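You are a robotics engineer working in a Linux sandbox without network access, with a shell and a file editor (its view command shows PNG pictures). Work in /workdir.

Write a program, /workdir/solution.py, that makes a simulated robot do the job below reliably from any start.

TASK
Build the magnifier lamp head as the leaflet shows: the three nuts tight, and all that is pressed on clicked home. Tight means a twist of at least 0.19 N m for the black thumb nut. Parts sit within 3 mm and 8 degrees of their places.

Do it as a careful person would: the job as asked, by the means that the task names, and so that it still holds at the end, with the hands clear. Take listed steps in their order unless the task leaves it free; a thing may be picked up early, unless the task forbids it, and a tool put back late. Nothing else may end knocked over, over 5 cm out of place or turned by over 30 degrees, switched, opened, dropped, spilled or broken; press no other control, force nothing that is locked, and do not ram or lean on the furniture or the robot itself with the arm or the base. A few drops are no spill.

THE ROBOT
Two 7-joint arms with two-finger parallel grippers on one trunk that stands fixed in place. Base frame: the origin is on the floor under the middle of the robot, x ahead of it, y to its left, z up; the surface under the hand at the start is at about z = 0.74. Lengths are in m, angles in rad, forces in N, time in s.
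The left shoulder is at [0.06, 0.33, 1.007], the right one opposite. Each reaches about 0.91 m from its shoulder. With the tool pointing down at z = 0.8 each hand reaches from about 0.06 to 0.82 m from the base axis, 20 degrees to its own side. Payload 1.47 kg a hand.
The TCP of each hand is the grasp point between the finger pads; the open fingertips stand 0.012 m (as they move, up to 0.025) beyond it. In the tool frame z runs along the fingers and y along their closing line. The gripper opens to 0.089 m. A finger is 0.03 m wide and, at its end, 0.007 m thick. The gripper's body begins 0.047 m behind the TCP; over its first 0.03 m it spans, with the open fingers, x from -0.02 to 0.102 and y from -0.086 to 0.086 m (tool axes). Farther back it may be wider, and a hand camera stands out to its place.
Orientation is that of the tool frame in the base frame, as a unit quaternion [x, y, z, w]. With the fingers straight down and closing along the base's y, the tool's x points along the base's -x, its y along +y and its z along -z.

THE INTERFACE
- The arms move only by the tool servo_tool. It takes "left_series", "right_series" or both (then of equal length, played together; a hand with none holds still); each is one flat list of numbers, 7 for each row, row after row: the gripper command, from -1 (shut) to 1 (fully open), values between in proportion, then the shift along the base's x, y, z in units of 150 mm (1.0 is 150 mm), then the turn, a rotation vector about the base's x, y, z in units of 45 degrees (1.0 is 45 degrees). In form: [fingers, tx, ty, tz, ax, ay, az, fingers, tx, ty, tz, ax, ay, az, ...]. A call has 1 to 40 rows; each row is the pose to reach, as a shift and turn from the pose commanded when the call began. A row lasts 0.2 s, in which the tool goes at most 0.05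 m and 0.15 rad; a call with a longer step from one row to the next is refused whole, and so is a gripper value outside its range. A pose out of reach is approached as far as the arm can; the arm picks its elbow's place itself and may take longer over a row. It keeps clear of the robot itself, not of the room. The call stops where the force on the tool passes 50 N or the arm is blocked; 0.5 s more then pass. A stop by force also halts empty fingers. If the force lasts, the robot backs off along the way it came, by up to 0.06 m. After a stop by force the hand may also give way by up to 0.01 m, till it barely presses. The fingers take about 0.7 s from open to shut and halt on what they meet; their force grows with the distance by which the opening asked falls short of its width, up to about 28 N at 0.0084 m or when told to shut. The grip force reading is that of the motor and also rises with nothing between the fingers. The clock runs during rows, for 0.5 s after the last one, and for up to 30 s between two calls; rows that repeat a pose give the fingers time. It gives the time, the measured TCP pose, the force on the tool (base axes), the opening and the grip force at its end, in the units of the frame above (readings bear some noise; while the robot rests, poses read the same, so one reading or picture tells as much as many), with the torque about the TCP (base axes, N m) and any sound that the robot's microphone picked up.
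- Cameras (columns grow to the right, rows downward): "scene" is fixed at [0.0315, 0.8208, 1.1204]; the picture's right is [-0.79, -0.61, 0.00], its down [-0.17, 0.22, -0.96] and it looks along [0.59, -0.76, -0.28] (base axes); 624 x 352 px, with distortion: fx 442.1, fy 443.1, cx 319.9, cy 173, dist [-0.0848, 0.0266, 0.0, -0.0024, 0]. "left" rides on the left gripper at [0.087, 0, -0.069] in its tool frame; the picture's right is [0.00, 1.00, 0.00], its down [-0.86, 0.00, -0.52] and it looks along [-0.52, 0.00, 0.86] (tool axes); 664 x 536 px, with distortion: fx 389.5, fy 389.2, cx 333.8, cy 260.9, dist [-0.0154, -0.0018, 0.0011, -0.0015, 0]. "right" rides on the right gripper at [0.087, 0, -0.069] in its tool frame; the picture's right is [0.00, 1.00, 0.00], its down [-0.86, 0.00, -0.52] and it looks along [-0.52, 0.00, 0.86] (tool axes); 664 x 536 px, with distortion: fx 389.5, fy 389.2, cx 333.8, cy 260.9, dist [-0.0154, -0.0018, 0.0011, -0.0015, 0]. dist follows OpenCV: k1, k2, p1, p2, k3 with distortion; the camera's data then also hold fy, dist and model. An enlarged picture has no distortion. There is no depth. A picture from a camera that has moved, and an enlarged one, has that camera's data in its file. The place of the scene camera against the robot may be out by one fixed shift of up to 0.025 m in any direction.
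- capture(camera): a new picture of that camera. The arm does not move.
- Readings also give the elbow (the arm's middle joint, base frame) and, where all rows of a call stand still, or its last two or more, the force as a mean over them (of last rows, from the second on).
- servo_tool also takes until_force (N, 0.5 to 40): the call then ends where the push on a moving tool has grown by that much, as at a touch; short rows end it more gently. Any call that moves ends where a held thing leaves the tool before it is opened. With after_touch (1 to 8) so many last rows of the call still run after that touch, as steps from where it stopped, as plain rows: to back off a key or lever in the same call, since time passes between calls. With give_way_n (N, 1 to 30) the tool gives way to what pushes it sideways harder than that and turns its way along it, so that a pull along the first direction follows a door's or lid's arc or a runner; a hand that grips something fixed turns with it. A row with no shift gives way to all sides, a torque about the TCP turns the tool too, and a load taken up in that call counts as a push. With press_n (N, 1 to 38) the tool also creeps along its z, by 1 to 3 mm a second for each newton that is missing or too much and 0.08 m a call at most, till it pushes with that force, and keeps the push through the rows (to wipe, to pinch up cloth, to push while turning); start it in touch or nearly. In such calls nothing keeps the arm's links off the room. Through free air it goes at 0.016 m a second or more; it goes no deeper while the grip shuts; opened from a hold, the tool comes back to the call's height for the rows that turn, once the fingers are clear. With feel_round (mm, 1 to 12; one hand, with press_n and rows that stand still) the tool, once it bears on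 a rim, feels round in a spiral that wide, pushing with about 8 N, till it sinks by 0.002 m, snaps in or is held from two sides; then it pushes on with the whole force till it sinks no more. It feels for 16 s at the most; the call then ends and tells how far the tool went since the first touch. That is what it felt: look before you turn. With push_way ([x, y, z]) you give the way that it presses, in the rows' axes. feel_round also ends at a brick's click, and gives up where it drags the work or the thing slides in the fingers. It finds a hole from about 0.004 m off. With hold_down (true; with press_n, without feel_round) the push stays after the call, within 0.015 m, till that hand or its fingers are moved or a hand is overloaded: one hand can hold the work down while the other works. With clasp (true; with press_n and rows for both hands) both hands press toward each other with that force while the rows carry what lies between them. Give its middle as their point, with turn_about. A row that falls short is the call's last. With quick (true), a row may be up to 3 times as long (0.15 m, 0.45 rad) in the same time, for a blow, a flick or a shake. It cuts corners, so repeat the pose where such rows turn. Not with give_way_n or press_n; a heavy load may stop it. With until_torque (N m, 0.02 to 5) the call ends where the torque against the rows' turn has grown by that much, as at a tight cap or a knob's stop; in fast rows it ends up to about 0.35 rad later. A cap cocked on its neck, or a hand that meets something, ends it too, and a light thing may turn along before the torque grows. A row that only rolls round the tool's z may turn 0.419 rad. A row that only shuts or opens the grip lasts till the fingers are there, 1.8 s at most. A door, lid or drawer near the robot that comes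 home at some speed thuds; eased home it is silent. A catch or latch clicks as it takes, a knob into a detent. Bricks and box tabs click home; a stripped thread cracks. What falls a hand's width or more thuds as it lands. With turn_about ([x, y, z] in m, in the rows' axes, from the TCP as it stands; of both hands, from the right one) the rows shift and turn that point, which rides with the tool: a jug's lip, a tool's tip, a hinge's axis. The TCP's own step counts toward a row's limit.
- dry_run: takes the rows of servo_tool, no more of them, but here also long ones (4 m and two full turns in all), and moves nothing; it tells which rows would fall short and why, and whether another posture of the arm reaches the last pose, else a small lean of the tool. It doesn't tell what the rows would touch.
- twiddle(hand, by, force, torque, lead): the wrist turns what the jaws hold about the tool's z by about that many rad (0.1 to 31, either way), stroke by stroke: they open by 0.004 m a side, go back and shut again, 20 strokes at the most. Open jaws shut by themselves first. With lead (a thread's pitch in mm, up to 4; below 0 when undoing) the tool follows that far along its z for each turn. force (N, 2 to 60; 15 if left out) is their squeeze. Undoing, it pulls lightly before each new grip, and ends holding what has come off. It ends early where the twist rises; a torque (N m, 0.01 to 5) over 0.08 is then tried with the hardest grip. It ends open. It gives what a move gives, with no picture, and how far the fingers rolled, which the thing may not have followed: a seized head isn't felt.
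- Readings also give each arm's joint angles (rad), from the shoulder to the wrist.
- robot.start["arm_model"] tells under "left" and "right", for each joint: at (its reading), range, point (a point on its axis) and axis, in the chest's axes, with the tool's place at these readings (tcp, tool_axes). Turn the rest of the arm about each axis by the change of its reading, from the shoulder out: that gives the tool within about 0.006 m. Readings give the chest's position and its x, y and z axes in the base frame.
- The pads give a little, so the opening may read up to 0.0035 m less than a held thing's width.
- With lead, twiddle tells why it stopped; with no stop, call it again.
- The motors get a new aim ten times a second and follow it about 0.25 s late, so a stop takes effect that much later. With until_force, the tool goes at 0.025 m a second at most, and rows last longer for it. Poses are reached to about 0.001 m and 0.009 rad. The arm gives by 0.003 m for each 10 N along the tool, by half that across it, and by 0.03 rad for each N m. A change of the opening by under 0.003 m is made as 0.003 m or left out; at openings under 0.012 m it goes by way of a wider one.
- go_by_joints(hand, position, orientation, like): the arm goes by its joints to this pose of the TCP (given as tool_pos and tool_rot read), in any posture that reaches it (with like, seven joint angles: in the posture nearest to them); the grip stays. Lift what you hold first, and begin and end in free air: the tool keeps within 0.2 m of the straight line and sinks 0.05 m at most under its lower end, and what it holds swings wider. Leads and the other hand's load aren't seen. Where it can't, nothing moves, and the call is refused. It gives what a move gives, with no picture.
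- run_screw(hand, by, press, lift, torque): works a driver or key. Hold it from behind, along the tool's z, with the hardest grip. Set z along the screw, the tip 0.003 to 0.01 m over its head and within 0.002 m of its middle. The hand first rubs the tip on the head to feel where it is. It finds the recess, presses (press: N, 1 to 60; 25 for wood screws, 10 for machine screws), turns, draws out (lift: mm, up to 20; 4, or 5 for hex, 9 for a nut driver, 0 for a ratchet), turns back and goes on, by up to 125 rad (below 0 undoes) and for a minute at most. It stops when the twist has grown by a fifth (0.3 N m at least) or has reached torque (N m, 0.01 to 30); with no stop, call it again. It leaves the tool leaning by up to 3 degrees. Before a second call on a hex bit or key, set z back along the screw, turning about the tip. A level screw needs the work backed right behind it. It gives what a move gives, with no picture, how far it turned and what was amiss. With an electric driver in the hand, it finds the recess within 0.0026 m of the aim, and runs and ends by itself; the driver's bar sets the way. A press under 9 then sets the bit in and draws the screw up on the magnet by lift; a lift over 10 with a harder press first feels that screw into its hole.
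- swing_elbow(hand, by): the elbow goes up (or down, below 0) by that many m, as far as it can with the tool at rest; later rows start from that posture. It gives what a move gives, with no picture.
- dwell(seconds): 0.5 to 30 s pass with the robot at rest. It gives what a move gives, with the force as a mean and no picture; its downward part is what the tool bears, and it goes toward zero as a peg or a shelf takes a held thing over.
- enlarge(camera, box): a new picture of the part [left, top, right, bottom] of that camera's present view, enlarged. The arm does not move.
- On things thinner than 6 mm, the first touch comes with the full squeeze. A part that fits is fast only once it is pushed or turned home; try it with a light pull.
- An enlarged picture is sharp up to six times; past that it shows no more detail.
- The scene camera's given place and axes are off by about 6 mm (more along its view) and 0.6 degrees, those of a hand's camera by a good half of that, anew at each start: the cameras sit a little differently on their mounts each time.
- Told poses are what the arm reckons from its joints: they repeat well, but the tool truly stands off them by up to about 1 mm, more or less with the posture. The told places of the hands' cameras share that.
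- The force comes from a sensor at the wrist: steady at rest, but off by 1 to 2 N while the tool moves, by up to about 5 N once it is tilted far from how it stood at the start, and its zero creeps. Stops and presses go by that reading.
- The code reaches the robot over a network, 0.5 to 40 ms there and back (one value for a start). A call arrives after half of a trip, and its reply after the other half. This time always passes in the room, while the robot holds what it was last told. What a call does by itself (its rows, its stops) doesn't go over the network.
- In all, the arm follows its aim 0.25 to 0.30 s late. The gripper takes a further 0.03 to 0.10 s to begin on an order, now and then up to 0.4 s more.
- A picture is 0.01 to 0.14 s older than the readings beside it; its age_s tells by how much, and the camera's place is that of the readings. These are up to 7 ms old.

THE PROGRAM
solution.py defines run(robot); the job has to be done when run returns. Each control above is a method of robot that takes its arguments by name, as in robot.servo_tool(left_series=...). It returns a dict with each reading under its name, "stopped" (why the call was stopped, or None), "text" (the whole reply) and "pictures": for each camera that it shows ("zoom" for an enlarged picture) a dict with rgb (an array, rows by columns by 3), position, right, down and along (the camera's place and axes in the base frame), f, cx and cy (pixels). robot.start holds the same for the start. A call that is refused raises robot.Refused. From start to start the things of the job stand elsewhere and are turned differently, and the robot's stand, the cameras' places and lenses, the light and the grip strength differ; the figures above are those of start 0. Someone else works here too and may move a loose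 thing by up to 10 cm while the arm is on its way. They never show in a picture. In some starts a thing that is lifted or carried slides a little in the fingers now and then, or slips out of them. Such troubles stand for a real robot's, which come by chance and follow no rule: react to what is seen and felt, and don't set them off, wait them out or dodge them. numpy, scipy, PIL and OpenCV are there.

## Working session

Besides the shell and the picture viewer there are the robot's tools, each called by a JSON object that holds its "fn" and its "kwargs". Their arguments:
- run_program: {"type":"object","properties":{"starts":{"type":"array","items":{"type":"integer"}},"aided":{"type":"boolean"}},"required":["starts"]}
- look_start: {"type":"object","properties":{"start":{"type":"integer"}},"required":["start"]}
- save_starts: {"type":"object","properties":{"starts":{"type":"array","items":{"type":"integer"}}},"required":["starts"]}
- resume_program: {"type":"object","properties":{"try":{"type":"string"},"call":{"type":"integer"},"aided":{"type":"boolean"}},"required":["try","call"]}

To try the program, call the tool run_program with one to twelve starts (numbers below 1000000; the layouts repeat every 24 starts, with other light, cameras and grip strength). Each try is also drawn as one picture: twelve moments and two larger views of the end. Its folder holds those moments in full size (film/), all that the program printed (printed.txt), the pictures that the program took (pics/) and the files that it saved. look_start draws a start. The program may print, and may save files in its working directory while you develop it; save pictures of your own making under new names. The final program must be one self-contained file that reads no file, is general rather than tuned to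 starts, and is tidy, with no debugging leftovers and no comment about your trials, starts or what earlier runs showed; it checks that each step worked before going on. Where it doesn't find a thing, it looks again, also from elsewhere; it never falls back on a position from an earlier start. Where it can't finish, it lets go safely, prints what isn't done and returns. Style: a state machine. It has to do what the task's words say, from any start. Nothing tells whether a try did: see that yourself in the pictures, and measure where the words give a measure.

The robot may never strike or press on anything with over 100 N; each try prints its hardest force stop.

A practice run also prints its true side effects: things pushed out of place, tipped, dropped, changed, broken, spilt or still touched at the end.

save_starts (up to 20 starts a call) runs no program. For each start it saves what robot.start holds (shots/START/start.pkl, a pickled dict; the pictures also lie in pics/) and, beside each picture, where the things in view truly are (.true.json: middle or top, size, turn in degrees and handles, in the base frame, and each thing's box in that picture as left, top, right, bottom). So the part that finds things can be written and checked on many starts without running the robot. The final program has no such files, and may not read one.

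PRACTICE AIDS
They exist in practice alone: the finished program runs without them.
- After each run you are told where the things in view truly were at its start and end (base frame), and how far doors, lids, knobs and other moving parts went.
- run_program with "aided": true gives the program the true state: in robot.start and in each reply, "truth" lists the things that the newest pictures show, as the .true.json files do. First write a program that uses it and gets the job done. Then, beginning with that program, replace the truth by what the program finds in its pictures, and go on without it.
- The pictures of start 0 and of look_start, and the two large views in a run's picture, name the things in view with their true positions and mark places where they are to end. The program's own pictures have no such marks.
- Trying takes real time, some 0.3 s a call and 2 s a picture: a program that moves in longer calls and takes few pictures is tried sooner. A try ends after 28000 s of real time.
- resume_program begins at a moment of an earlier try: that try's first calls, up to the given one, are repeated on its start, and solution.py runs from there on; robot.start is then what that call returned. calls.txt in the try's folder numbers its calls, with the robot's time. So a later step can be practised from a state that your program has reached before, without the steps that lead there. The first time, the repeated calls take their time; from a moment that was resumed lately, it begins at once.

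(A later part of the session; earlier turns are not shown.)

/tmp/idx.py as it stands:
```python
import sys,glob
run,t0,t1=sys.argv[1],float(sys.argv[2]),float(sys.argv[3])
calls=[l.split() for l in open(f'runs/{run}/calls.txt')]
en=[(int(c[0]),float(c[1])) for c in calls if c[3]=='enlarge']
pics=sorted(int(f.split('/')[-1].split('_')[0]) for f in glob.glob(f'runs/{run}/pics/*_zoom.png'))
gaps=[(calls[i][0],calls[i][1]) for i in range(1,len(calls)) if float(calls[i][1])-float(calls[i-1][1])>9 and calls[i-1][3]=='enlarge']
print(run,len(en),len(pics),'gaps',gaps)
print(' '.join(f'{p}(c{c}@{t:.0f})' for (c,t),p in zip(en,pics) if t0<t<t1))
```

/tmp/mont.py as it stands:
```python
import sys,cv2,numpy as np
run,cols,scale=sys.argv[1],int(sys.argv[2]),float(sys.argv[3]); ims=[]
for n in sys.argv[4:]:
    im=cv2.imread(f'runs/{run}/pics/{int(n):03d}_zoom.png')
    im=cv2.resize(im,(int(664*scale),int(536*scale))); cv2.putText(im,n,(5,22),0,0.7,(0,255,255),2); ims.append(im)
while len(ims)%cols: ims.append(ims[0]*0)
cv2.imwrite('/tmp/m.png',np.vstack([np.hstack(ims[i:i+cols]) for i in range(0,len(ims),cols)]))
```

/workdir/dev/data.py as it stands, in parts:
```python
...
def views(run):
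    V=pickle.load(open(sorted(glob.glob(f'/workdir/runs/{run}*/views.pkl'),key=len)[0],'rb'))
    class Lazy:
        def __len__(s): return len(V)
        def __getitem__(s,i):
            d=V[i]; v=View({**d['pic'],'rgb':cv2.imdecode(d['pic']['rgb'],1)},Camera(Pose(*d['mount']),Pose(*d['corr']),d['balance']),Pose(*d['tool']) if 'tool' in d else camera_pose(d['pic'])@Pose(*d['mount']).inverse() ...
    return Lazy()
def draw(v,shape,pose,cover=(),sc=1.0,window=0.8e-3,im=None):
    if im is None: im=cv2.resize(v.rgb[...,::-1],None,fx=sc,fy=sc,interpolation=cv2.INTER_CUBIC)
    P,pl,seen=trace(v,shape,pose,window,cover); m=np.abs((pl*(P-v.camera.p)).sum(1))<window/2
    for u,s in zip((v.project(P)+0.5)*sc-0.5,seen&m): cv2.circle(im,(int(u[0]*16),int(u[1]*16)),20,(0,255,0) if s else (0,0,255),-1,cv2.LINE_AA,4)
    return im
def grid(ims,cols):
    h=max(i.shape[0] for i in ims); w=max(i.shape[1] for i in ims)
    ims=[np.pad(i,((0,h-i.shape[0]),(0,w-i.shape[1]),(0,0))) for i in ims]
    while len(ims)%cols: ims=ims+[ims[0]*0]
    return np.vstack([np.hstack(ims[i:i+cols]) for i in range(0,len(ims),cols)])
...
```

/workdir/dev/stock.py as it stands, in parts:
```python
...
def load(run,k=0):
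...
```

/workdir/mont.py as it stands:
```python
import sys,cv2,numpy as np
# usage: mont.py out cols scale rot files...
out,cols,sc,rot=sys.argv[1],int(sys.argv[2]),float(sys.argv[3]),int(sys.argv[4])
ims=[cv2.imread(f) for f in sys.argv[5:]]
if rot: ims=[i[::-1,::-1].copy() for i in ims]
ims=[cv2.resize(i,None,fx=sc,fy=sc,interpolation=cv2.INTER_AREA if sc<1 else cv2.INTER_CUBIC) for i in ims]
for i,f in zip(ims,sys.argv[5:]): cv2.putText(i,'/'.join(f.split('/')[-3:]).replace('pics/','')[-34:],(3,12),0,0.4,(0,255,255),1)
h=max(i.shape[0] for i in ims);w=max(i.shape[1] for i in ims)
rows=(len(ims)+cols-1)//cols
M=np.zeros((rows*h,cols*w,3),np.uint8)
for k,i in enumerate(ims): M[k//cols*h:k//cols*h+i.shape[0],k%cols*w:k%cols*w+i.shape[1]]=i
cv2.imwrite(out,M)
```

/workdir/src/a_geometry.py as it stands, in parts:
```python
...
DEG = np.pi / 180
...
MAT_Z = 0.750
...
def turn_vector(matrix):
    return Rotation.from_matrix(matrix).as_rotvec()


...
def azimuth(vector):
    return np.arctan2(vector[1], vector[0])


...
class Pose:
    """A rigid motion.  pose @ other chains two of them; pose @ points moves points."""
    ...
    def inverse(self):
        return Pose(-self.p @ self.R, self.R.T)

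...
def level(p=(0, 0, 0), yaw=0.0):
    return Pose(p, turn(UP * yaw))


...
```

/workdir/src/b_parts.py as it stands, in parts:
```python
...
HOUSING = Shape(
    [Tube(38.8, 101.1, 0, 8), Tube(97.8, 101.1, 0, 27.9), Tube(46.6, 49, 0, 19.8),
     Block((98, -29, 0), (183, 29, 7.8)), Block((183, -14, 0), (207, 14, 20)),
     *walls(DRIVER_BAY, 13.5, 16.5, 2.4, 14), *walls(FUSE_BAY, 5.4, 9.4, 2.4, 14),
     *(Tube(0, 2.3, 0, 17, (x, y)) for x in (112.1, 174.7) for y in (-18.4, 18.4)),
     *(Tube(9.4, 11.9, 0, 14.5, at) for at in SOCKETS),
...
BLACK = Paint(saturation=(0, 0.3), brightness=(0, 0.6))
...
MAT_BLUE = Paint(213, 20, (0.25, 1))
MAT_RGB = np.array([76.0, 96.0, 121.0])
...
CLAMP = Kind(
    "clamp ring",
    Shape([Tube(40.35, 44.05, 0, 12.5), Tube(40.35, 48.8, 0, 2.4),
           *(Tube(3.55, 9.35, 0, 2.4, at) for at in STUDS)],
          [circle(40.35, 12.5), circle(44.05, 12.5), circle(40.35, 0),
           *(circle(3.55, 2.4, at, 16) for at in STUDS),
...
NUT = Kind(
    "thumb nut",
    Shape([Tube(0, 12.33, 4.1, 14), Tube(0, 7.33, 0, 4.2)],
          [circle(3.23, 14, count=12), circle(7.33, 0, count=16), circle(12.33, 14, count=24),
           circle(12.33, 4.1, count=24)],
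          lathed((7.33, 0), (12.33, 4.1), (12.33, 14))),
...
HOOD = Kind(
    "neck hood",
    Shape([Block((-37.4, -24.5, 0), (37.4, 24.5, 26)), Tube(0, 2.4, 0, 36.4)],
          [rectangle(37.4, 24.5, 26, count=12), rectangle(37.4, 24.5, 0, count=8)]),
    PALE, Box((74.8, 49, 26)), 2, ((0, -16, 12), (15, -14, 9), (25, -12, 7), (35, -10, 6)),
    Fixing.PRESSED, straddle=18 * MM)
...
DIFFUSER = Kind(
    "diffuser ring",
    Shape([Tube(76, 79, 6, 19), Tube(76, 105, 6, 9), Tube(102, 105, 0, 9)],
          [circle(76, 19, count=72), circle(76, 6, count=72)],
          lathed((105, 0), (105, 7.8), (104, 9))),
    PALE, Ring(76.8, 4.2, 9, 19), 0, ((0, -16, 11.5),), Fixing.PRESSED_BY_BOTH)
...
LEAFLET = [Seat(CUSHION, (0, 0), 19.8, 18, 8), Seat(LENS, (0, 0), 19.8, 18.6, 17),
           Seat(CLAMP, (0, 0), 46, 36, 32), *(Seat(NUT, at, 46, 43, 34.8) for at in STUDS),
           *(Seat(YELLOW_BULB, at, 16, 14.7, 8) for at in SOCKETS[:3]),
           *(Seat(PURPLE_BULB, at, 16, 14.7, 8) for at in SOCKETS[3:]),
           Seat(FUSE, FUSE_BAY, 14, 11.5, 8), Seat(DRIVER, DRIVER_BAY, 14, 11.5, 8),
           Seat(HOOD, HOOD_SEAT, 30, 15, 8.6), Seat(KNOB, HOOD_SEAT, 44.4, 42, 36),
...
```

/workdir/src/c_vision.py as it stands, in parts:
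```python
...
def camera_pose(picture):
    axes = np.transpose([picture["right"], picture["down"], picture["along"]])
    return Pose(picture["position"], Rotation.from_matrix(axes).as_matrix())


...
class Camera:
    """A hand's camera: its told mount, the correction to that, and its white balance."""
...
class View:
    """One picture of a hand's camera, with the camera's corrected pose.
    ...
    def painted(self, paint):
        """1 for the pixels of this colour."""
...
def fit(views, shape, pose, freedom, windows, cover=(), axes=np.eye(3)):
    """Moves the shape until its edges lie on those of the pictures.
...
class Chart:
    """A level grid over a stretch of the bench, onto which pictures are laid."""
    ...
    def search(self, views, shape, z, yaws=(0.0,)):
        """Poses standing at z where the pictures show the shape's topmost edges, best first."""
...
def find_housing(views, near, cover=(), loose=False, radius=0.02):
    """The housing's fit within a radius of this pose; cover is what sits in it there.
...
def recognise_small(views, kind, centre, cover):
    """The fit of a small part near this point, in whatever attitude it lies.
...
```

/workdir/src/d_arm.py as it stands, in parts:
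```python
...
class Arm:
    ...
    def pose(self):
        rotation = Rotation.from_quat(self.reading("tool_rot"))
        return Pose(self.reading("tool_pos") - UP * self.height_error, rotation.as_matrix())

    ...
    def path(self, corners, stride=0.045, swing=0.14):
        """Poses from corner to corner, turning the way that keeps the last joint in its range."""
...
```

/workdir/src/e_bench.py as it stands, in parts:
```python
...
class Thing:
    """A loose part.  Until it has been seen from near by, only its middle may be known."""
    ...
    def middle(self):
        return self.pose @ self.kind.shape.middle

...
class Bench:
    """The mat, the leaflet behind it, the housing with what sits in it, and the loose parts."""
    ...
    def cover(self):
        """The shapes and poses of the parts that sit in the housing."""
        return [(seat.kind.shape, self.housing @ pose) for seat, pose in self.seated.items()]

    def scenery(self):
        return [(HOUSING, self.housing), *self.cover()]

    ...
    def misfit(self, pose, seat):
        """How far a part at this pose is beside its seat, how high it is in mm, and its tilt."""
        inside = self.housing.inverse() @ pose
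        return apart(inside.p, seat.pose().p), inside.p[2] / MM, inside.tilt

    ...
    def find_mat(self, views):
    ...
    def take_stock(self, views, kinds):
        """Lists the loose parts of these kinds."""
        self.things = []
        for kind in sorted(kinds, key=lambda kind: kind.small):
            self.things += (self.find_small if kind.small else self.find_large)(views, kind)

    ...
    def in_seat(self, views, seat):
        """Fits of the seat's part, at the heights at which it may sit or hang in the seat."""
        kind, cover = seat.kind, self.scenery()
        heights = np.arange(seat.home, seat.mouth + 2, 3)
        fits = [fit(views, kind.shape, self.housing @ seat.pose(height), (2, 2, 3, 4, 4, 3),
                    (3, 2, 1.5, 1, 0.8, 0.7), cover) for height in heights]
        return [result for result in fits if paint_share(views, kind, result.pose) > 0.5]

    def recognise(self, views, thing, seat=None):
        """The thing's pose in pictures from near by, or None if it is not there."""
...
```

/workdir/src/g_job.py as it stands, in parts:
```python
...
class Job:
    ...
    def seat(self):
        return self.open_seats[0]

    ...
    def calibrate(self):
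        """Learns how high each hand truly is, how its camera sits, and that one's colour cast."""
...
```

```bash
cd /workdir; cat > dev/replay.py <<'EOF'
import json
exec(open('/workdir/dev/data.py').read())
def pic(run,n,name='zoom'):
    d=json.load(open(f'/workdir/runs/{run}/pics/{n:03d}_{name}.json')); d['rgb']=cv2.imread(f'/workdir/runs/{run}/pics/{n:03d}_{name}.png')[...,::-1].copy(); return d
MOUNT=Pose((0.087,0,-0.069),Rotation.from_matrix(np.transpose([[0,1,0],[-0.857,0,-0.515],[-0.515,0,0.857]])).as_matrix())
def view(run,n,cam,gap=0.0888):
    p=pic(run,n); tool=camera_pose(p)@cam.mount.inverse(); v=View(p,cam,tool,gap); v.n=n; return v
def zooms(run): return sorted(int(f.split('/')[-1].split('_')[0]) for f in glob.glob(f'/workdir/runs/{run}/pics/*_zoom.png'))
def cams(run):
    f=f'/tmp/cams_{run}.pkl'
    if os.path.exists(f): return [(Camera(MOUNT,Pose(*c),b),Pose(*h)) for c,b,h in pickle.load(open(f,'rb'))]
    z=zooms(run); v=view(run,z[0],Camera(MOUNT))
    g=Chart((0.21,-0.45),(0.91,0.45)).search([v],HOUSING,MAT_Z)[0]
    h=find_housing([view(run,z[1],Camera(MOUNT))],g,loose=True).pose; h=level((*h.p[:2],MAT_Z),h.yaw); out=[]
    for ns in (z[2:9],z[9:16]):
        cam=Camera(MOUNT); vs=[view(run,n,cam) for n in ns]
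        cam.correction,h=calibrate(vs,h,[])
        mat=np.concatenate([v.rgb[v.painted(MAT_BLUE)>0] for v in vs]); g=MAT_RGB/np.median(mat,axis=0); cam.balance=g/g.mean()
        out.append((cam,h))
    pickle.dump([((c.correction.p,c.correction.R),c.balance,(h.p,h.R)) for c,h in out],open(f,'wb')); return out
EOF
cat > /tmp/r1.py <<'EOF'
exec(open('/workdir/dev/replay.py').read())
run='046_start67'; C=cams(run)
for c,h in C: print(c.correction.p*1e3,turn_vector(c.correction.R)/DEG,c.balance,h.p*1e3,h.yaw/DEG)
ims=[]
for ns in ([307,310,314],[591,594,597],[603,606,609],[876,879,882]):
  best=None
  for i,(c,h) in enumerate(C):
    b=Bench(h); b.seated={s:s.pose() for s in LEAFLET[:2]}
    vs=[view(run,n,c) for n in ns]; seat=LEAFLET[2]; th=Thing(CLAMP,b.housing@seat.pose())
    r=fit(vs,HOUSING,b.housing,(5,5,1.5,.2,.2,5),(8,6,5,4,3,2,1.5,1,.8,.8),[*b.cover(),(CLAMP.shape,th.pose)])
    if best is None or r.share>best[0]: best=r.share,i,r,b,vs,th
  sh,i,r,b,vs,th=best; b.housing=level(r.pose.p,r.pose.yaw)
  fits=b.in_seat(vs,seat); p=b.recognise(vs,th,seat)
  print(ns,i,round(sh,2),b.housing.p*1e3,[(f.matched,f.visible,round(b.misfit(f.pose,seat)[1],1),round(f.pose.tilt/DEG,2)) for f in fits])
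  if p is not None:
    m=b.misfit(p,seat); print('   ->',m[0]*1e3,m[1],m[2]/DEG,azimuth((b.housing.inverse()@p).R[:,2])/DEG, abs(m[1]-seat.home)+45*m[2]); ims+=[draw(v,CLAMP.shape,p,b.scenery(),0.9) for v in vs]
cv2.imwrite('/tmp/a.png',grid(ims[-9:],3))
EOF
python3 /tmp/r1.py
```

```text
Traceback (most recent call last):
  File "/tmp/r1.py", line 2, in <module>
    run='046_start67'; C=cams(run)
                         ~~~~^^^^^
  File "<string>", line 14, in cams
AttributeError: 'NoneType' object has no attribute 'pose'
```

```bash
cd /workdir; cat runs/046_start67/pics/000_left.json; cat runs/046_start67/pics/009_zoom.json; python3 - <<'EOF'
exec(open('/workdir/dev/replay.py').read())
V=views('044_start1'); print(V[3].d['mount'], MOUNT.p, MOUNT.R)
run='046_start67'
v=view(run,6,Camera(MOUNT))
print([g.p for g in Chart((0.21,-0.45),(0.91,0.45)).search([v],HOUSING,MAT_Z)])
EOF
```

```text
{"position": [0.3467, 0.1631, 1.0936], "right": [-0.0024, 1.0, 0.0005], "down": [0.8555, 0.0018, 0.5177], "along": [0.5177, 0.0016, -0.8555], "f": 389.5, "cx": 333.8, "cy": 260.9, "fy": 389.2, "dist": [-0.0154, -0.0018, 0.0011, -0.0015, 0], "model": "radial", "age_s": 0.037}{"position": [0.4239, -0.0762, 0.9904], "right": [-0.3391, 0.9408, -0.0002], "down": [0.8036, 0.2898, 0.52], "along": [0.4891, 0.1761, -0.8542], "f": 379.8, "cx": 332.1, "cy": 261.8, "age_s": 0.027}(array([ 0.1, -0. , -0.1]), array([[-0. , -0.9, -0.5],
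       [ 1. , -0. ,  0. ],
       [-0. , -0.5,  0.9]])) [ 0.1  0.  -0.1] [[ 0.  -0.9 -0.5]
 [ 1.   0.   0. ]
 [ 0.  -0.5  0.9]]
[array([0.6, 0.2, 0.8]), array([ 0.5, -0. ,  0.8]), array([0.6, 0.2, 0.8]), array([0.6, 0.2, 0.8]), array([ 0.5, -0.1,  0.8]), array([0.5, 0.2, 0.8])]
```

```bash
cd /workdir; python3 - <<'EOF'
s=open('dev/replay.py').read()
s=s.replace("""    g=Chart((0.21,-0.45),(0.91,0.45)).search([v],HOUSING,MAT_Z)[0]
    h=find_housing([view(run,z[1],Camera(MOUNT))],g,loose=True).pose; h=level((*h.p[:2],MAT_Z),h.yaw); out=[]
    for ns in (z[2:9],z[9:16]):""","""    G=Chart((0.21,-0.45),(0.91,0.45)).search([v],HOUSING,MAT_Z)
    k,h=next((k,r.pose) for k in (1,2,3) for g in G for r in [find_housing([view(run,z[k],Camera(MOUNT))],g,loose=True)] if r); h=level((*h.p[:2],MAT_Z),h.yaw); out=[]
    print('housing',k,h.p*1e3)
    for ns in (z[k+1:k+8],z[k+8:k+15]):""")
open('dev/replay.py','w').write(s)
EOF
python3 /tmp/r1.py
```

```text
housing 1 [508.1 -46.5 750. ]
[2.8 0.2 0.2] [0.1 0.1 0.3] [1. 1. 1.] [506.8 -43.  750. ] -0.012516389786238508
[-1.2  4.6  2.5] [ 0.  0. -0.] [1. 1. 1.] [505.6 -44.2 750. ] 0.06381833225691234
[307, 310, 314] 1 0.94 [505.6 -44.3 750. ] [(504, 565, np.float64(32.4), 0.21), (503, 565, np.float64(32.4), 0.2), (203, 578, np.float64(36.5), 0.64)]
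   -> 0.45750987533649357 32.37776986782026 0.20657100070092407 64.71191713747886 0.5400103523819413
[591, 594, 597] 1 0.93 [505.6 -44.7 750.1] [(232, 557, np.float64(32.1), 0.93), (502, 577, np.float64(36.1), 4.89), (500, 577, np.float64(36.1), 4.89), (261, 574, np.float64(37.8), 1.87)]
   -> 0.4687079645315937 36.08209487473823 4.886935064728848 1.8210257953313358 7.920284699218859
[603, 606, 609] 0 0.9 [506.7 -43.3 750. ] [(220, 561, np.float64(33.3), 1.2), (428, 573, np.float64(35.8), 4.9), (428, 573, np.float64(35.8), 4.9), (220, 573, np.float64(38.4), 2.38)]
   -> 0.5827721541156818 35.82960158946569 4.944703992701868 -0.04023331657768026 7.713163023877765
[876, 879, 882] 1 0.78 [505.7 -44.7 750.1] [(449, 569, np.float64(32.4), 0.3), (452, 569, np.float64(32.4), 0.3), (207, 579, np.float64(36.9), 0.75)]
   -> 0.5142568639221184 32.388711633394294 0.29894176024941516 81.17405624290853 0.6234999428569852
```

```bash
cd /workdir; python3 /tmp/idx.py 046_start67 1970 2420; python3 /tmp/mont.py 046_start67 6 0.47 1551 1554 1557 1562 1565 1568 1574 1577 1580 1585 1588 1592 1595 1599 1602 1606 1609 1612 1615 1618 1621 1624 1627 1630 1634 1637 1640; grep -n "STROKE =" src/*
```

```text
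046_start67 708 708 gaps [('95', '130.3'), ('178', '226.0'), ('290', '353.2'), ('941', '1225.3'), ('952', '1246.1'), ('988', '1300.8'), ('1490', '1998.5'), ('1680', '2218.1'), ('1719', '2270.9'), ('1790', '2373.5'), ('1895', '2490.8'), ('2060', '2695.2'), ('2238', '2904.2'), ('2298', '2974.7'), ('2331', '3027.2'), ('2406', '3114.0'), ('2452', '3170.3'), ('2509', '3233.7'), ('2583', '3336.8'), ('2677', '3446.5'), ('2723', '3501.2'), ('2919', '3743.8'), ('2954', '3793.2'), ('2987', '3848.3'), ('3015', '3882.6'), ('3119', '3999.9'), ('3142', '4034.7'), ('3228', '4151.5'), ('3513', '4482.4'), ('3560', '4539.4')]
1551(c1483@1982) 1554(c1486@1985) 1557(c1489@1987) 1562(c1493@2001) 1565(c1496@2003) 1568(c1499@2006) 1574(c1505@2018) 1577(c1508@2020) 1580(c1511@2023) 1585(c1516@2027) 1588(c1519@2030) 1592(c1523@2037) 1595(c1526@2040) 1599(c1530@2045) 1602(c1533@2048) 1606(c1537@2055) 1609(c1540@2058) 1612(c1543@2062) 1615(c1546@2071) 1618(c1549@2074) 1621(c1552@2077) 1624(c1555@2079) 1627(c1558@2082) 1630(c1561@2084) 1634(c1565@2088) 1637(c1568@2090) 1640(c1571@2093) 1647(c1578@2102) 1651(c1581@2105) 1654(c1584@2107) 1659(c1589@2113) 1662(c1592@2116) 1665(c1595@2118) 1671(c1601@2127) 1674(c1604@2130) 1677(c1607@2132) 1682(c1612@2136) 1685(c1615@2139) 1688(c1618@2141) 1694(c1624@2147) 1697(c1627@2150) 1700(c1630@2152) 1705(c1635@2156) 1708(c1638@2159) 1711(c1641@2162) 1718(c1648@2173) 1721(c1651@2176) 1724(c1654@2179) 1731(c1661@2188) 1734(c1664@2191) 1737(c1667@2193) 1743(c1673@2199) 1746(c1676@2202) 1749(c1679@2204) 1757(c1686@2226) 1760(c1689@2229) 1763(c1692@2231) 1771(c1700@2241) 1774(c1703@2244) 1777(c1706@2246) 1783(c1712@2252) 1786(c1715@2255) 1789(c1718@2258) 1796(c1725@2282) 1799(c1728@2285) 1802(c1731@2287) 1809(c1738@2299) 1812(c1741@2301) 1815(c1744@2304) 1821(c1750@2310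) 1825(c1754@2314) 1829(c1758@2321) 1832(c1761@2324) 1837(c1766@2330) 1840(c1769@2334) 1845(c1773@2341) 1848(c1776@2344) 1852(c1780@2350) 1855(c1783@2359) 1858(c1786@2362) 1861(c1789@2364) 1865(c1793@2376) 1868(c1796@2378) 1871(c1799@2381) 1877(c1805@2390) 1880(c1808@2393) 1883(c1811@2396) 1890(c1818@2406) 1893(c1821@2409) 1896(c1824@2412) 1901(c1829@2415) 1904(c1832@2418)
src/f_plans.py:13:STROKE = 64 * DEG
```

View /tmp/m.png

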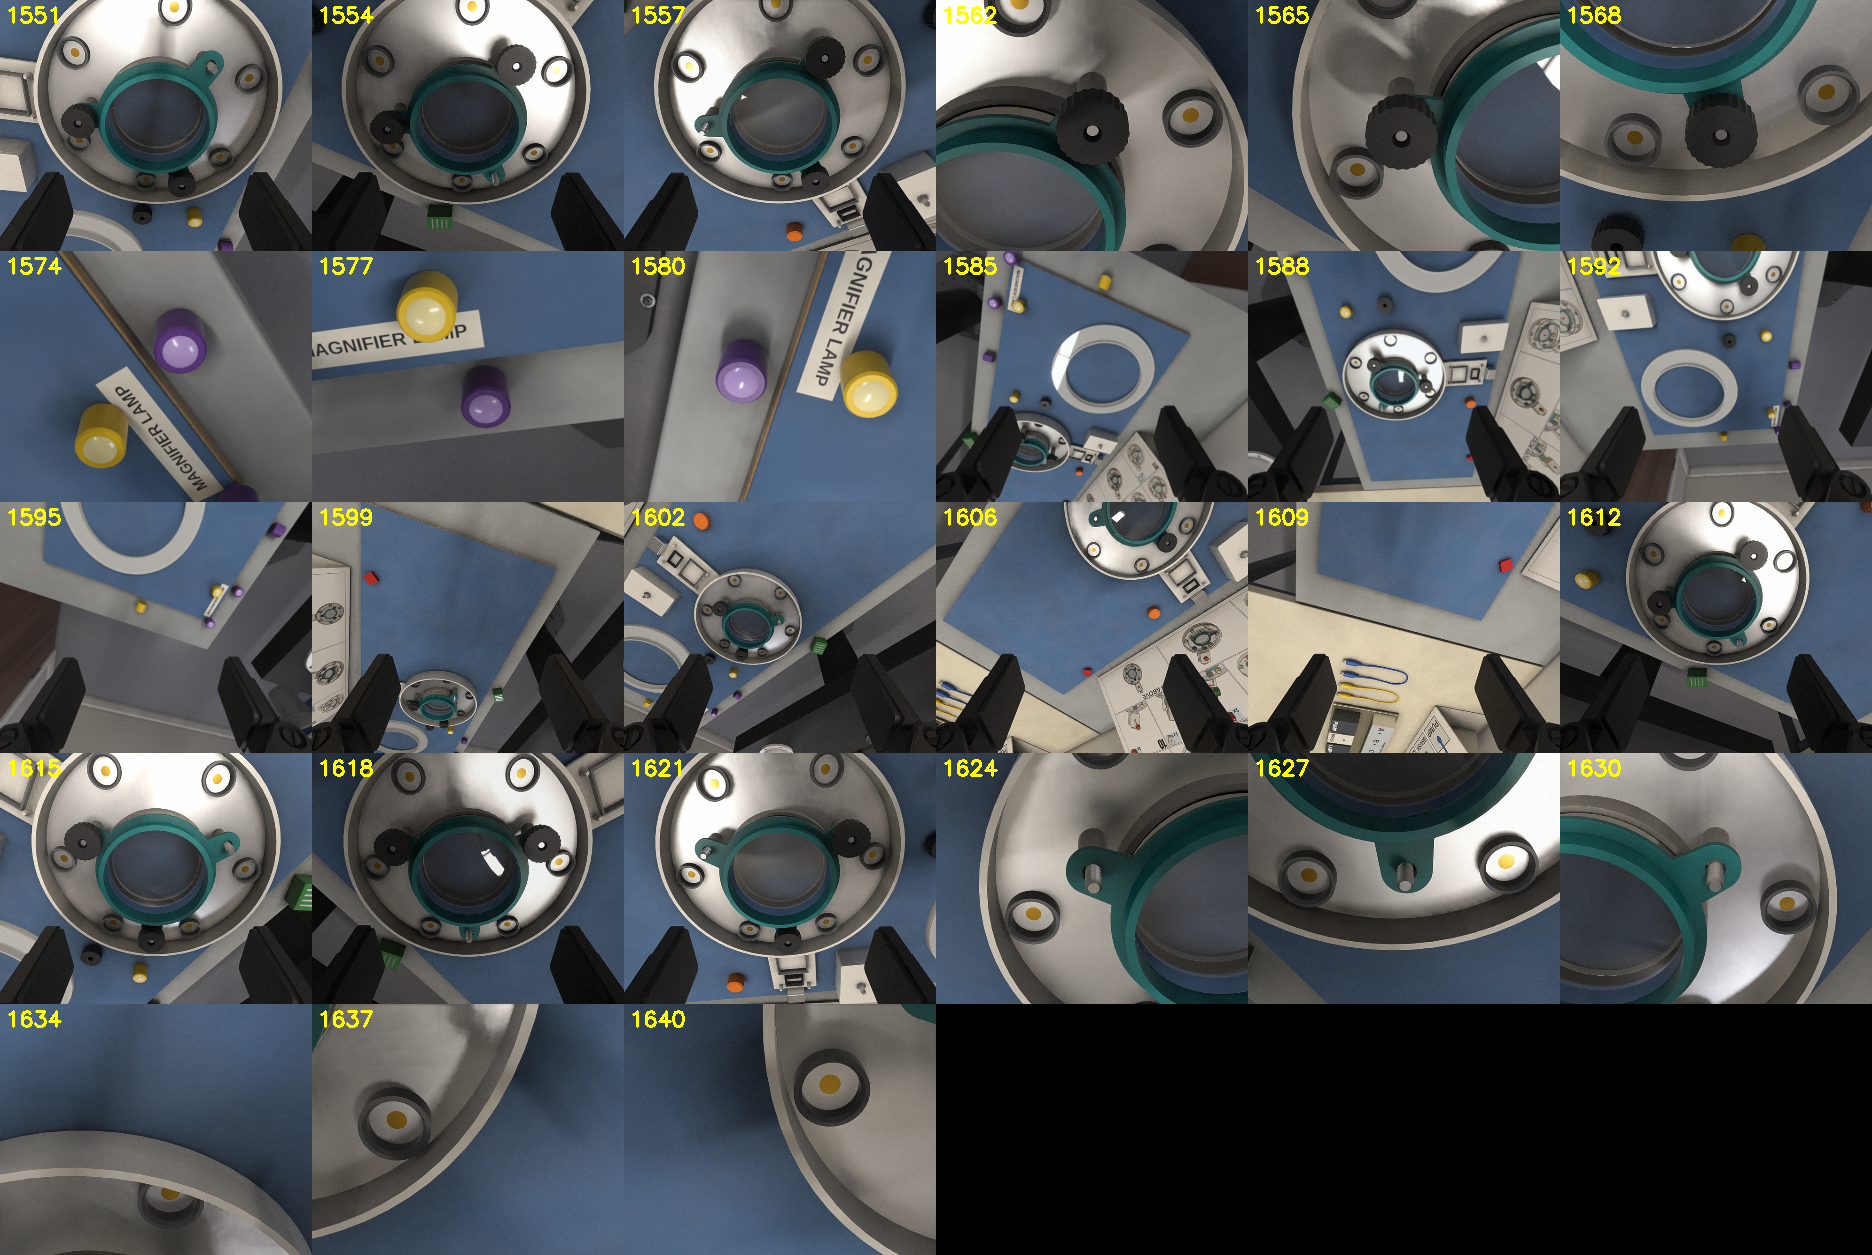

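```bash
cd /workdir; cat > /tmp/r2.py <<'EOF'
exec(open('/workdir/dev/replay.py').read())
np.set_printoptions(precision=2)
run='046_start67'; C=cams(run)
def side(n):
    p=camera_pose(pic(run,n)); return p
h=C[1][1]; b=Bench(h)
z=zooms(run)
vs=[view(run,n,C[1][0]) for n in (84,87,92,96)]+[view(run,n,C[0][0]) for n in (101,104,109,112)]
b.find_mat(vs); b.take_stock(vs,[NUT]); print('first',[(t.middle[:2]*1e3).round() for t in b.things])
b.seated={s:s.pose() for s in LEAFLET[:5]}
vs=[view(run,n,C[0][0]) for n in (1585,1588,1592,1595)]+[view(run,n,C[1][0]) for n in (1599,1602,1606,1609)]
b.take_stock(vs,[NUT,DIFFUSER,HOOD]); print('later',[(t.kind.name[:4],(t.middle[:2]*1e3).round()) for t in b.things])
ims=[]
for ns,at in (([1029,1032,1035],(0.505,0.102,0.755)),):
  for i in (0,1):
    vs=[view(run,n,C[i][0]) for n in ns]
    r=recognise_small(vs,NUT,np.array(at),b.scenery()); print(i,r and (r.matched,r.visible,r.pose.p*1e3,r.pose.tilt/DEG))
    if i==0:
      for v in vs:
        ims.append(np.hstack([v.rgb[...,::-1],np.repeat((v.painted(BLACK)*255).astype(np.uint8)[...,None],3,2)]))
cv2.imwrite('/tmp/a.png',cv2.resize(grid(ims,1),None,fx=.7,fy=.7))
EOF
python3 /tmp/r2.py
```

```text
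first [array([ 400., -296.]), array([ 376., -191.]), array([ 643., -437.]), array([ 555., -238.]), array([ 601., -365.]), array([ 634., -362.]), array([ 579., -403.]), array([ 381., -398.]), array([646., 415.]), array([720., 415.]), array([427., -89.]), array([ 385., -370.]), array([688., 415.]), array([ 505., -149.]), array([432.,  -2.]), array([375., -98.])]
later [('diff', array([597., 218.])), ('neck', array([670.,  35.])), ('thum', array([505., 106.])), ('thum', array([427., -89.])), ('thum', array([384., 284.])), ('thum', array([ 555., -137.])), ('thum', array([ 502., -149.])), ('thum', array([585., -91.])), ('thum', array([459.,  50.])), ('thum', array([ 531., -146.])), ('thum', array([675., 415.])), ('thum', array([510., -65.])), ('thum', array([ 586., -112.])), ('thum', array([429.,  -5.])), ('thum', array([685.,  62.])), ('thum', array([375., -98.])), ('thum', array([489., -61.]))]
0 None
1 None
```

View /tmp/a.png

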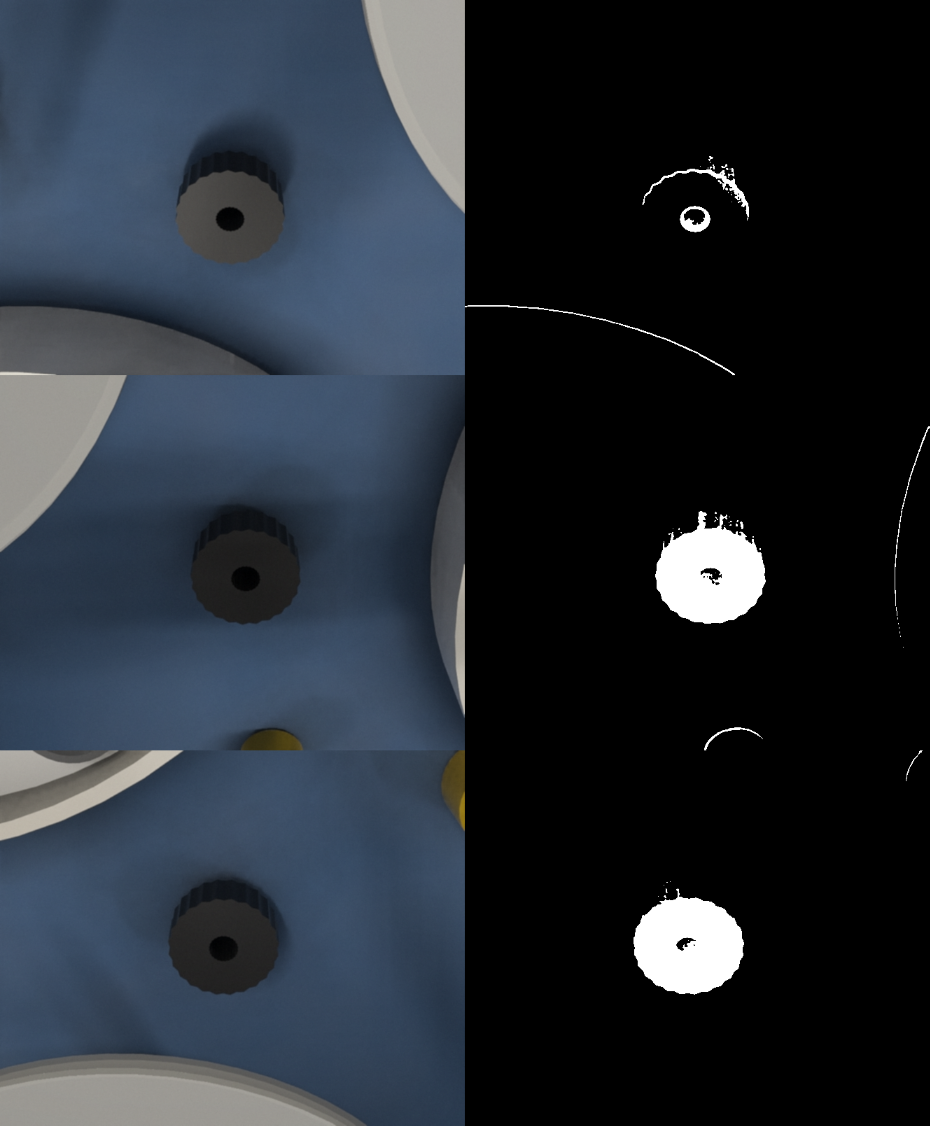

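```bash
cd /workdir; python3 /tmp/idx.py 046_start66 330 3100 | cut -c1-6000
```

```text
046_start66 399 399 gaps [('95', '132.9'), ('620', '801.9'), ('974', '1299.4'), ('1952', '2626.3'), ('2251', '3022.3'), ('2280', '3057.5')]
315(c280@333) 319(c284@336) 320(c285@336) 332(c296@350) 335(c299@353) 338(c302@355) 342(c306@359) 346(c309@362) 349(c312@365) 357(c320@378) 360(c323@380) 364(c326@383) 371(c333@394) 395(c355@426) 398(c358@430) 401(c361@432) 409(c369@446) 413(c372@449) 416(c375@451) 424(c383@464) 435(c393@476) 439(c397@479) 440(c398@479) 453(c411@493) 456(c414@496) 512(c467@571) 566(c519@646) 620(c571@722) 653(c602@767) 656(c605@770) 659(c608@772) 664(c613@782) 667(c616@786) 670(c619@788) 676(c624@808) 679(c627@811) 910(c852@1127) 913(c855@1130) 916(c858@1132) 922(c864@1142) 925(c867@1145) 928(c870@1147) 940(c881@1171) 943(c884@1174) 947(c888@1180) 950(c891@1183) 955(c896@1191) 958(c899@1194) 962(c903@1202) 965(c906@1206) 968(c909@1212) 971(c912@1222) 975(c915@1224) 978(c918@1227) 981(c921@1230) 984(c924@1232) 987(c927@1235) 991(c931@1238) 994(c934@1241) 997(c937@1244) 1002(c942@1248) 1005(c945@1250) 1008(c948@1253) 1014(c954@1265) 1017(c957@1267) 1020(c960@1270) 1027(c967@1281) 1030(c970@1284) 1033(c973@1287) 1039(c978@1302) 1042(c981@1305) 1045(c984@1308) 1050(c989@1314) 1053(c992@1316) 1056(c995@1319) 1062(c1001@1329) 1067(c1006@1336) 1070(c1009@1338) 1073(c1012@1341) 1079(c1018@1351) 1082(c1021@1354) 1085(c1024@1357) 1094(c1032@1372) 1117(c1055@1407) 1120(c1058@1410) 1123(c1061@1412) 1131(c1069@1426) 1134(c1072@1428) 1137(c1075@1431) 1145(c1082@1444) 1161(c1098@1462) 1165(c1102@1466) 1166(c1103@1466) 1181(c1118@1482) 1184(c1121@1485) 1242(c1178@1566) 1301(c1236@1648) 1360(c1294@1729) 1391(c1325@1772) 1395(c1328@1774) 1398(c1331@1777) 1403(c1336@1787) 1406(c1339@1790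) 1409(c1342@1793) 1414(c1347@1804) 1417(c1350@1807) 1643(c1573@2123) 1646(c1576@2125) 1649(c1579@2128) 1656(c1586@2138) 1659(c1589@2141) 1662(c1592@2144) 1671(c1601@2158) 1697(c1626@2194) 1700(c1629@2196) 1703(c1632@2199) 1711(c1640@2212) 1714(c1643@2214) 1717(c1646@2217) 1724(c1653@2225) 1740(c1669@2242) 1744(c1673@2245) 1745(c1674@2245) 1764(c1693@2266) 1767(c1696@2269) 1821(c1749@2347) 1876(c1803@2423) 1934(c1861@2503) 1967(c1893@2547) 1970(c1896@2550) 1973(c1899@2552) 1976(c1902@2555) 1979(c1905@2558) 1982(c1908@2561) 1986(c1912@2567) 1989(c1915@2569) 1992(c1918@2572) 1997(c1923@2577) 2000(c1926@2580) 2004(c1930@2587) 2007(c1933@2589) 2011(c1937@2596) 2014(c1940@2599) 2018(c1944@2607) 2021(c1947@2610) 2025(c1951@2617) 2028(c1954@2627) 2031(c1957@2630) 2034(c1960@2633) 2038(c1964@2637) 2041(c1967@2640) 2044(c1970@2643) 2048(c1974@2648) 2051(c1977@2651) 2054(c1980@2654) 2060(c1986@2663) 2074(c2000@2678) 2079(c2004@2681) 2080(c2005@2681) 2089(c2014@2691) 2092(c2017@2694) 2145(c2070@2771) 2204(c2128@2854) 2258(c2182@2932) 2268(c2192@2944) 2271(c2195@2947) 2274(c2198@2950) 2277(c2201@2952) 2280(c2204@2955) 2283(c2207@2958) 2287(c2211@2963) 2290(c2214@2965) 2293(c2217@2968) 2299(c2222@2972) 2302(c2225@2975) 2306(c2229@2982) 2309(c2232@2985) 2313(c2236@2991) 2316(c2239@2995) 2320(c2243@3003) 2323(c2246@3005) 2327(c2250@3013) 2330(c2253@3023) 2333(c2256@3026) 2336(c2259@3028) 2340(c2263@3032) 2343(c2266@3035) 2346(c2269@3038) 2350(c2273@3041) 2353(c2276@3044) 2356(c2279@3046) 2361(c2284@3061) 2364(c2287@3063) 2367(c2290@3066) 2372(c2295@3070) 2375(c2298@3074) 2378(c2301@3076) 2383(c2306@3080) 2386(c2309@3083) 2389(c2312@3086) 2395(c2318@3096)
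```

```bash
cd /workdir; python3 /tmp/mont.py 046_start66 6 0.47 395 398 401 409 413 416 424 435 439 440 453 456 653 656 659 922 925 928 1117 1120 1123 1131 1134 1137 1145 1165 1181 1184 1391 1395 1986 1989 1992 2287 2290 2293
```

```text
(no output)
```

View /tmp/m.png

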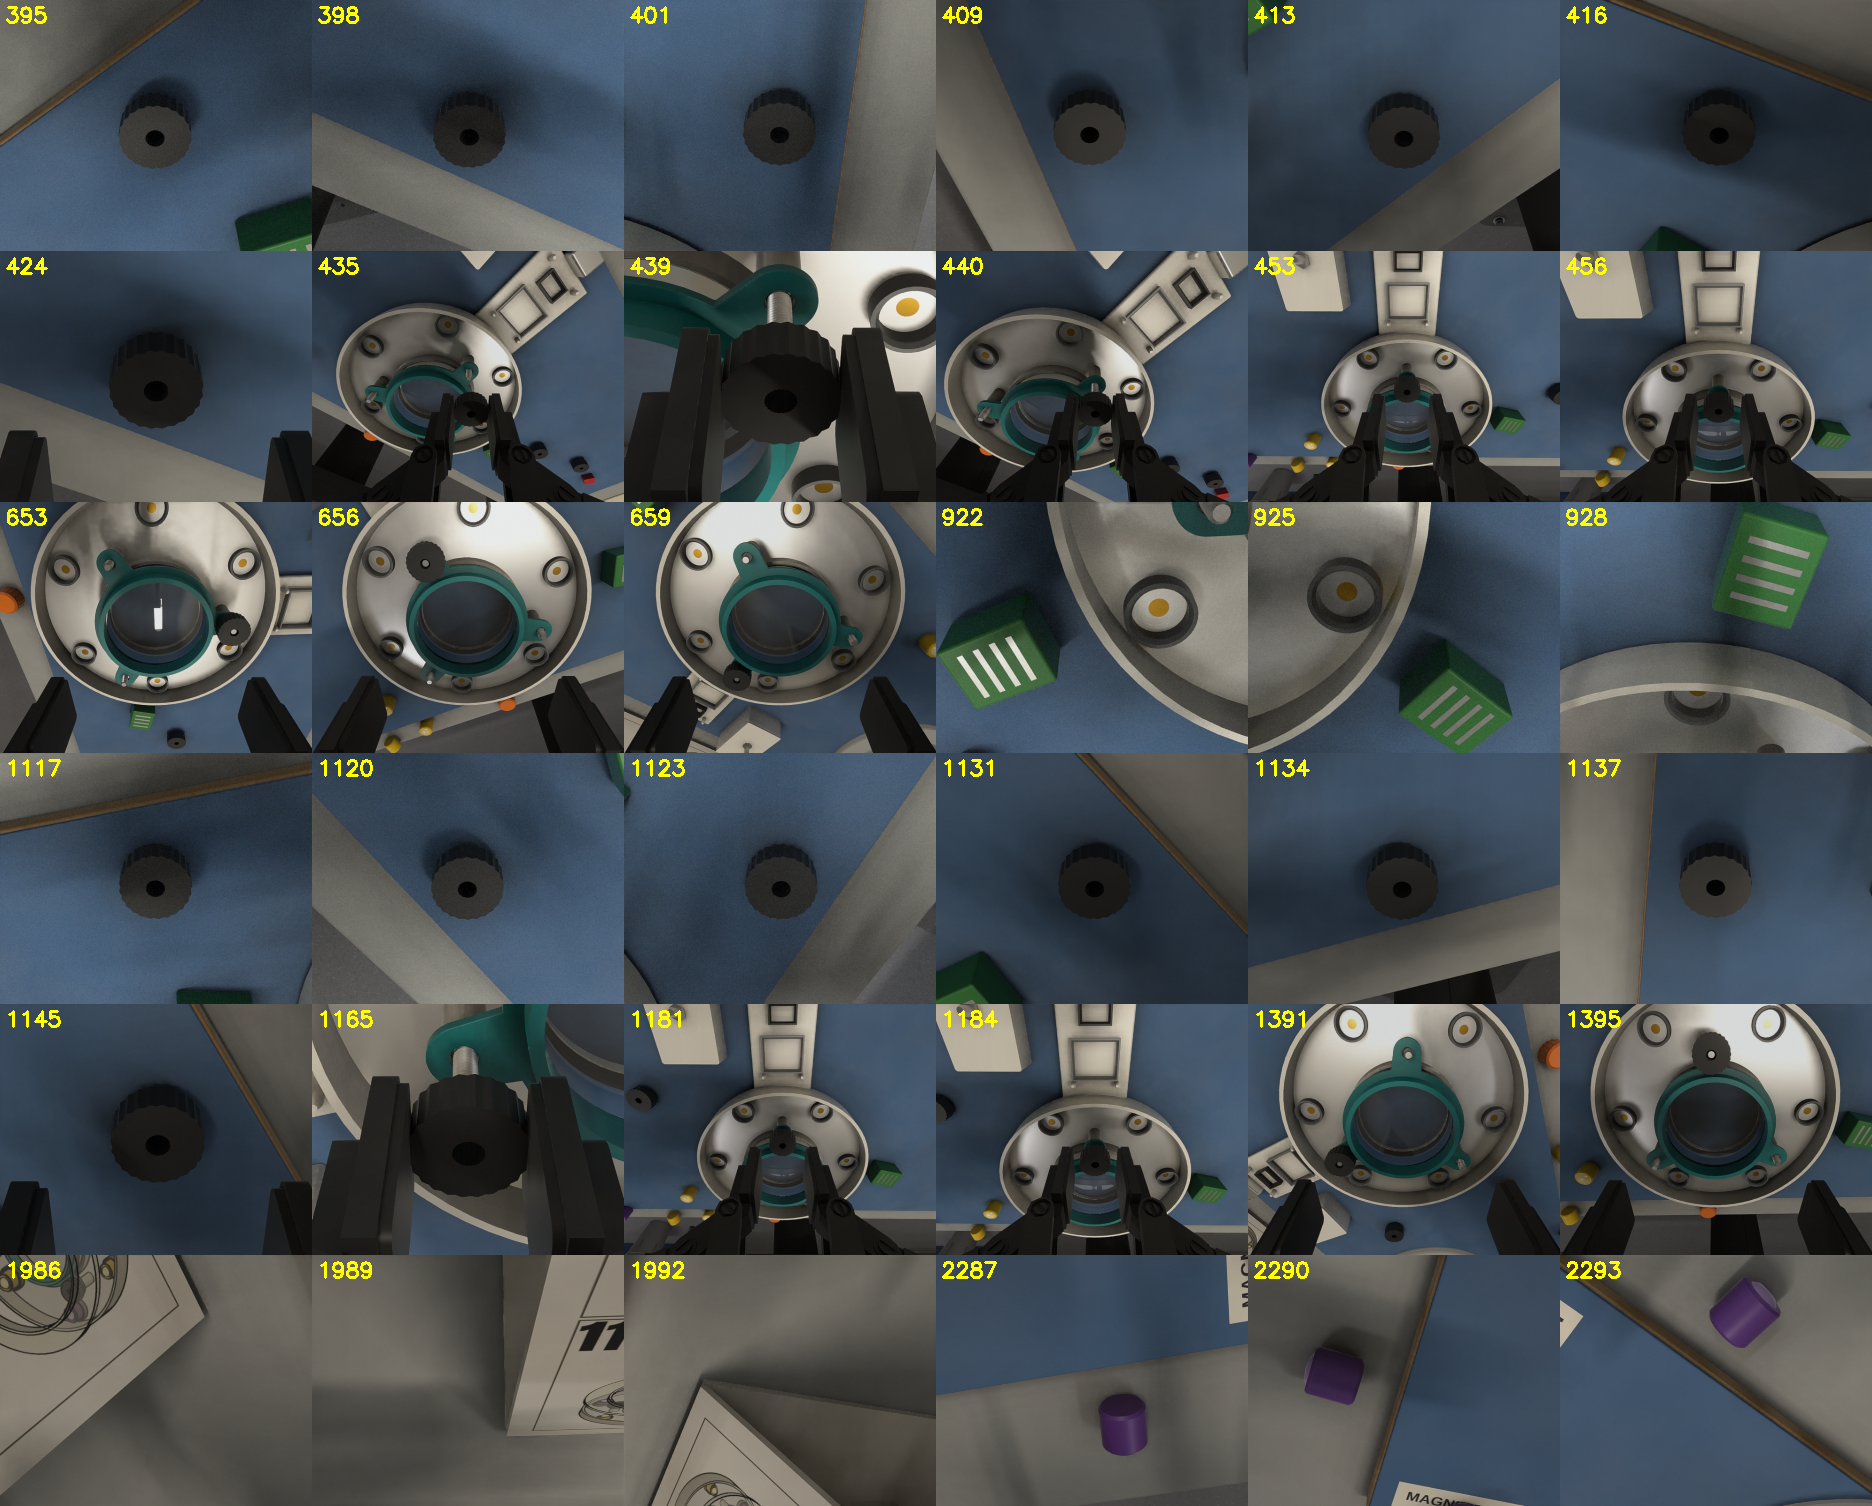

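```bash
cd /workdir; for f in $(ls -t runs/*/log.txt | head -150); do awk -v f=$f '/INSERT thumb/{on=1; h=""} on&&/touch/{h=h" "$NF} /RUN_DOWN/{if(on){print f,h}; on=0}' $f; done | awk '{printf "%s:%s  ", substr($1,6,12), $NF; if(NR%6==0)print ""}' | sed 's#/[a-z.]*:#:#g'; echo; for r in runs/045* runs/046*; do python3 - $r <<'EOF'
import sys
c=[l.split() for l in open(sys.argv[1]+'/calls.txt')]
# long gaps between enlarges => run-downs
en=[i for i,x in enumerate(c) if x[3]=='enlarge']
out=[];i=0
g=[en[k+1]-en[k] for k in range(len(en)-1)]
k=0
while k<len(g):
    if 48<=g[k]<=62 and k+2<len(g) and 48<=g[k+1]<=62:
        j=k
        while 48<=g[j]<=62 and j-k<3: j+=1
        out.append(round(10*(j-k)+(g[j]-6)/(sum(g[k:j])/(j-k)/10),0)); k=j+1
    else: k+=1
print(sys.argv[1][5:],c[-1][1],out)
EOF
done
```

```text
043_start49:41.0  043_start49:40.2  043_start49:41.0  043_start39:40.6  043_start39:40.5  043_start39:41.3  
043_start35:40.6  043_start35:41.1  043_start35:40.7  043_start33:41.1  043_start33:40.8  043_start33:40.9  
043_start59:40.9  043_start59:40.3  043_start59:40.8  043_start57:40.5  043_start57:40.7  043_start57:40.8  
043_start40:40.6  043_start40:40.4  043_start40:40.8  043_start38:40.2  043_start38:40.6  043_start38:40.8  
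043_start42:40.7  043_start42:40.7  043_start42:40.9  043_start41:41.1  043_start41:40.3  043_start41:40.9  
043_start48:40.8  043_start48:40.7  043_start48:40.5  043_start43:41.2  043_start43:40.9  043_start43:41.1  
042_start34:41.1  042_start34:40.5  042_start34:40.6  042_start31:40.9  042_start31:40.6  042_start31:40.4  
042_start32:40.9  042_start32:40.3  042_start32:41.1  042_start37:40.8  042_start37:40.6  042_start37:40.8  
042_start33:41.1  042_start33:40.9  042_start33:41.2  042_start30:40.8  042_start30:40.6  042_start30:40.8  
042_start27:40.6  042_start27:40.2  042_start27:41.4  042_start36:41.0  042_start36:40.5  042_start36:40.6  
042_start29:41.2  042_start29:41.1  042_start29:41.2  042_start26:41.2  042_start26:41.1  042_start26:41.2  
042_start35:40.8  042_start35:40.7  042_start35:40.5  042_start28:41.1  042_start28:40.8  042_start28:40.6  
041_start13:41.0  041_start9:40.7  040_start4:40.7  040_start4:40.7  040_start4:40.7  040_start2:41.1  
040_start2:40.8  040_start9:40.9  040_start0:40.6  038_start13:40.5  038_start13:40.5  038_start13:40.9  
038_start12:40.5  038_start12:41.3  038_start12:40.7  038_start14:40.6  038_start14:40.7  038_start14:40.9  
038_start5:41.1  038_start5:40.6  038_start5:40.6  038_start15:40.4  038_start15:40.8  038_start9:40.5  
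038_start9:41.9  037_start12:41.3  029_start11:41.0  029_start11:40.5  029_start11:40.8  029_start0:40.8  
029_start0:40.9  029_start0:40.5  029_start2:41.1  029_start2:39.9  029_start2:41.3  029_start9:40.6  
029_start9:41.8  029_start9:41.1  029_start4:40.9  029_start4:39.5  029_start4:39.8  029_start1:41.1  
029_start1:40.4  029_start1:40.3  029_start3:41.2  029_start3:40.7  029_start3:40.8  029_start5:40.9  
029_start5:40.6  027_start0:40.8  023_start0:40.4  023_start0:40.5  023_start0:40.8  020_start0:40.5  
019_start0:40.8  
045_start20 2875.6 [31.0, 31.0, 31.0]
045_start21 2670.1 [31.0, 31.0, 32.0]
045_start22 3049.3 [33.0, 30.0, 31.0]
045_start23 2826.3 [30.0, 31.0, 24.0]
045_start50 3019.7 [33.0, 33.0, 29.0]
045_start51 2480.3 [32.0, 31.0, 31.0]
045_start52 2721.6 [31.0, 29.0, 32.0]
045_start53 2520.5 [32.0, 33.0, 32.0]
045_start54 2857.0 [31.0, 32.0, 23.0]
045_start55 2704.6 [31.0, 29.0, 32.0]
045_start56 3071.2 [27.0, 27.0, 32.0]
045_start58 2663.5 [34.0, 29.0, 32.0]
046_start44 3022.8 [30.0, 19.0, 31.0]
046_start45 2614.0 [31.0, 29.0, 32.0]
046_start46 2481.8 [32.0, 27.0, 32.0]
046_start47 2890.9 [33.0, 31.0, 32.0]
046_start60 2853.5 [31.0, 31.0, 31.0]
046_start61 2643.1 [31.0, 33.0, 34.0]
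046_start62 3422.5 [30.0, 34.0, 33.0]
046_start63 2684.0 [30.0, 33.0, 31.0]
046_start64 2705.9 [31.0, 29.0, 32.0]
046_start65 2569.9 [32.0, 32.0, 32.0]
046_start66 4720.0 [35.0, 34.0, 35.0, 31.0, 34.0]
046_start67 4556.7 [37.0, 31.0, 31.0]
```

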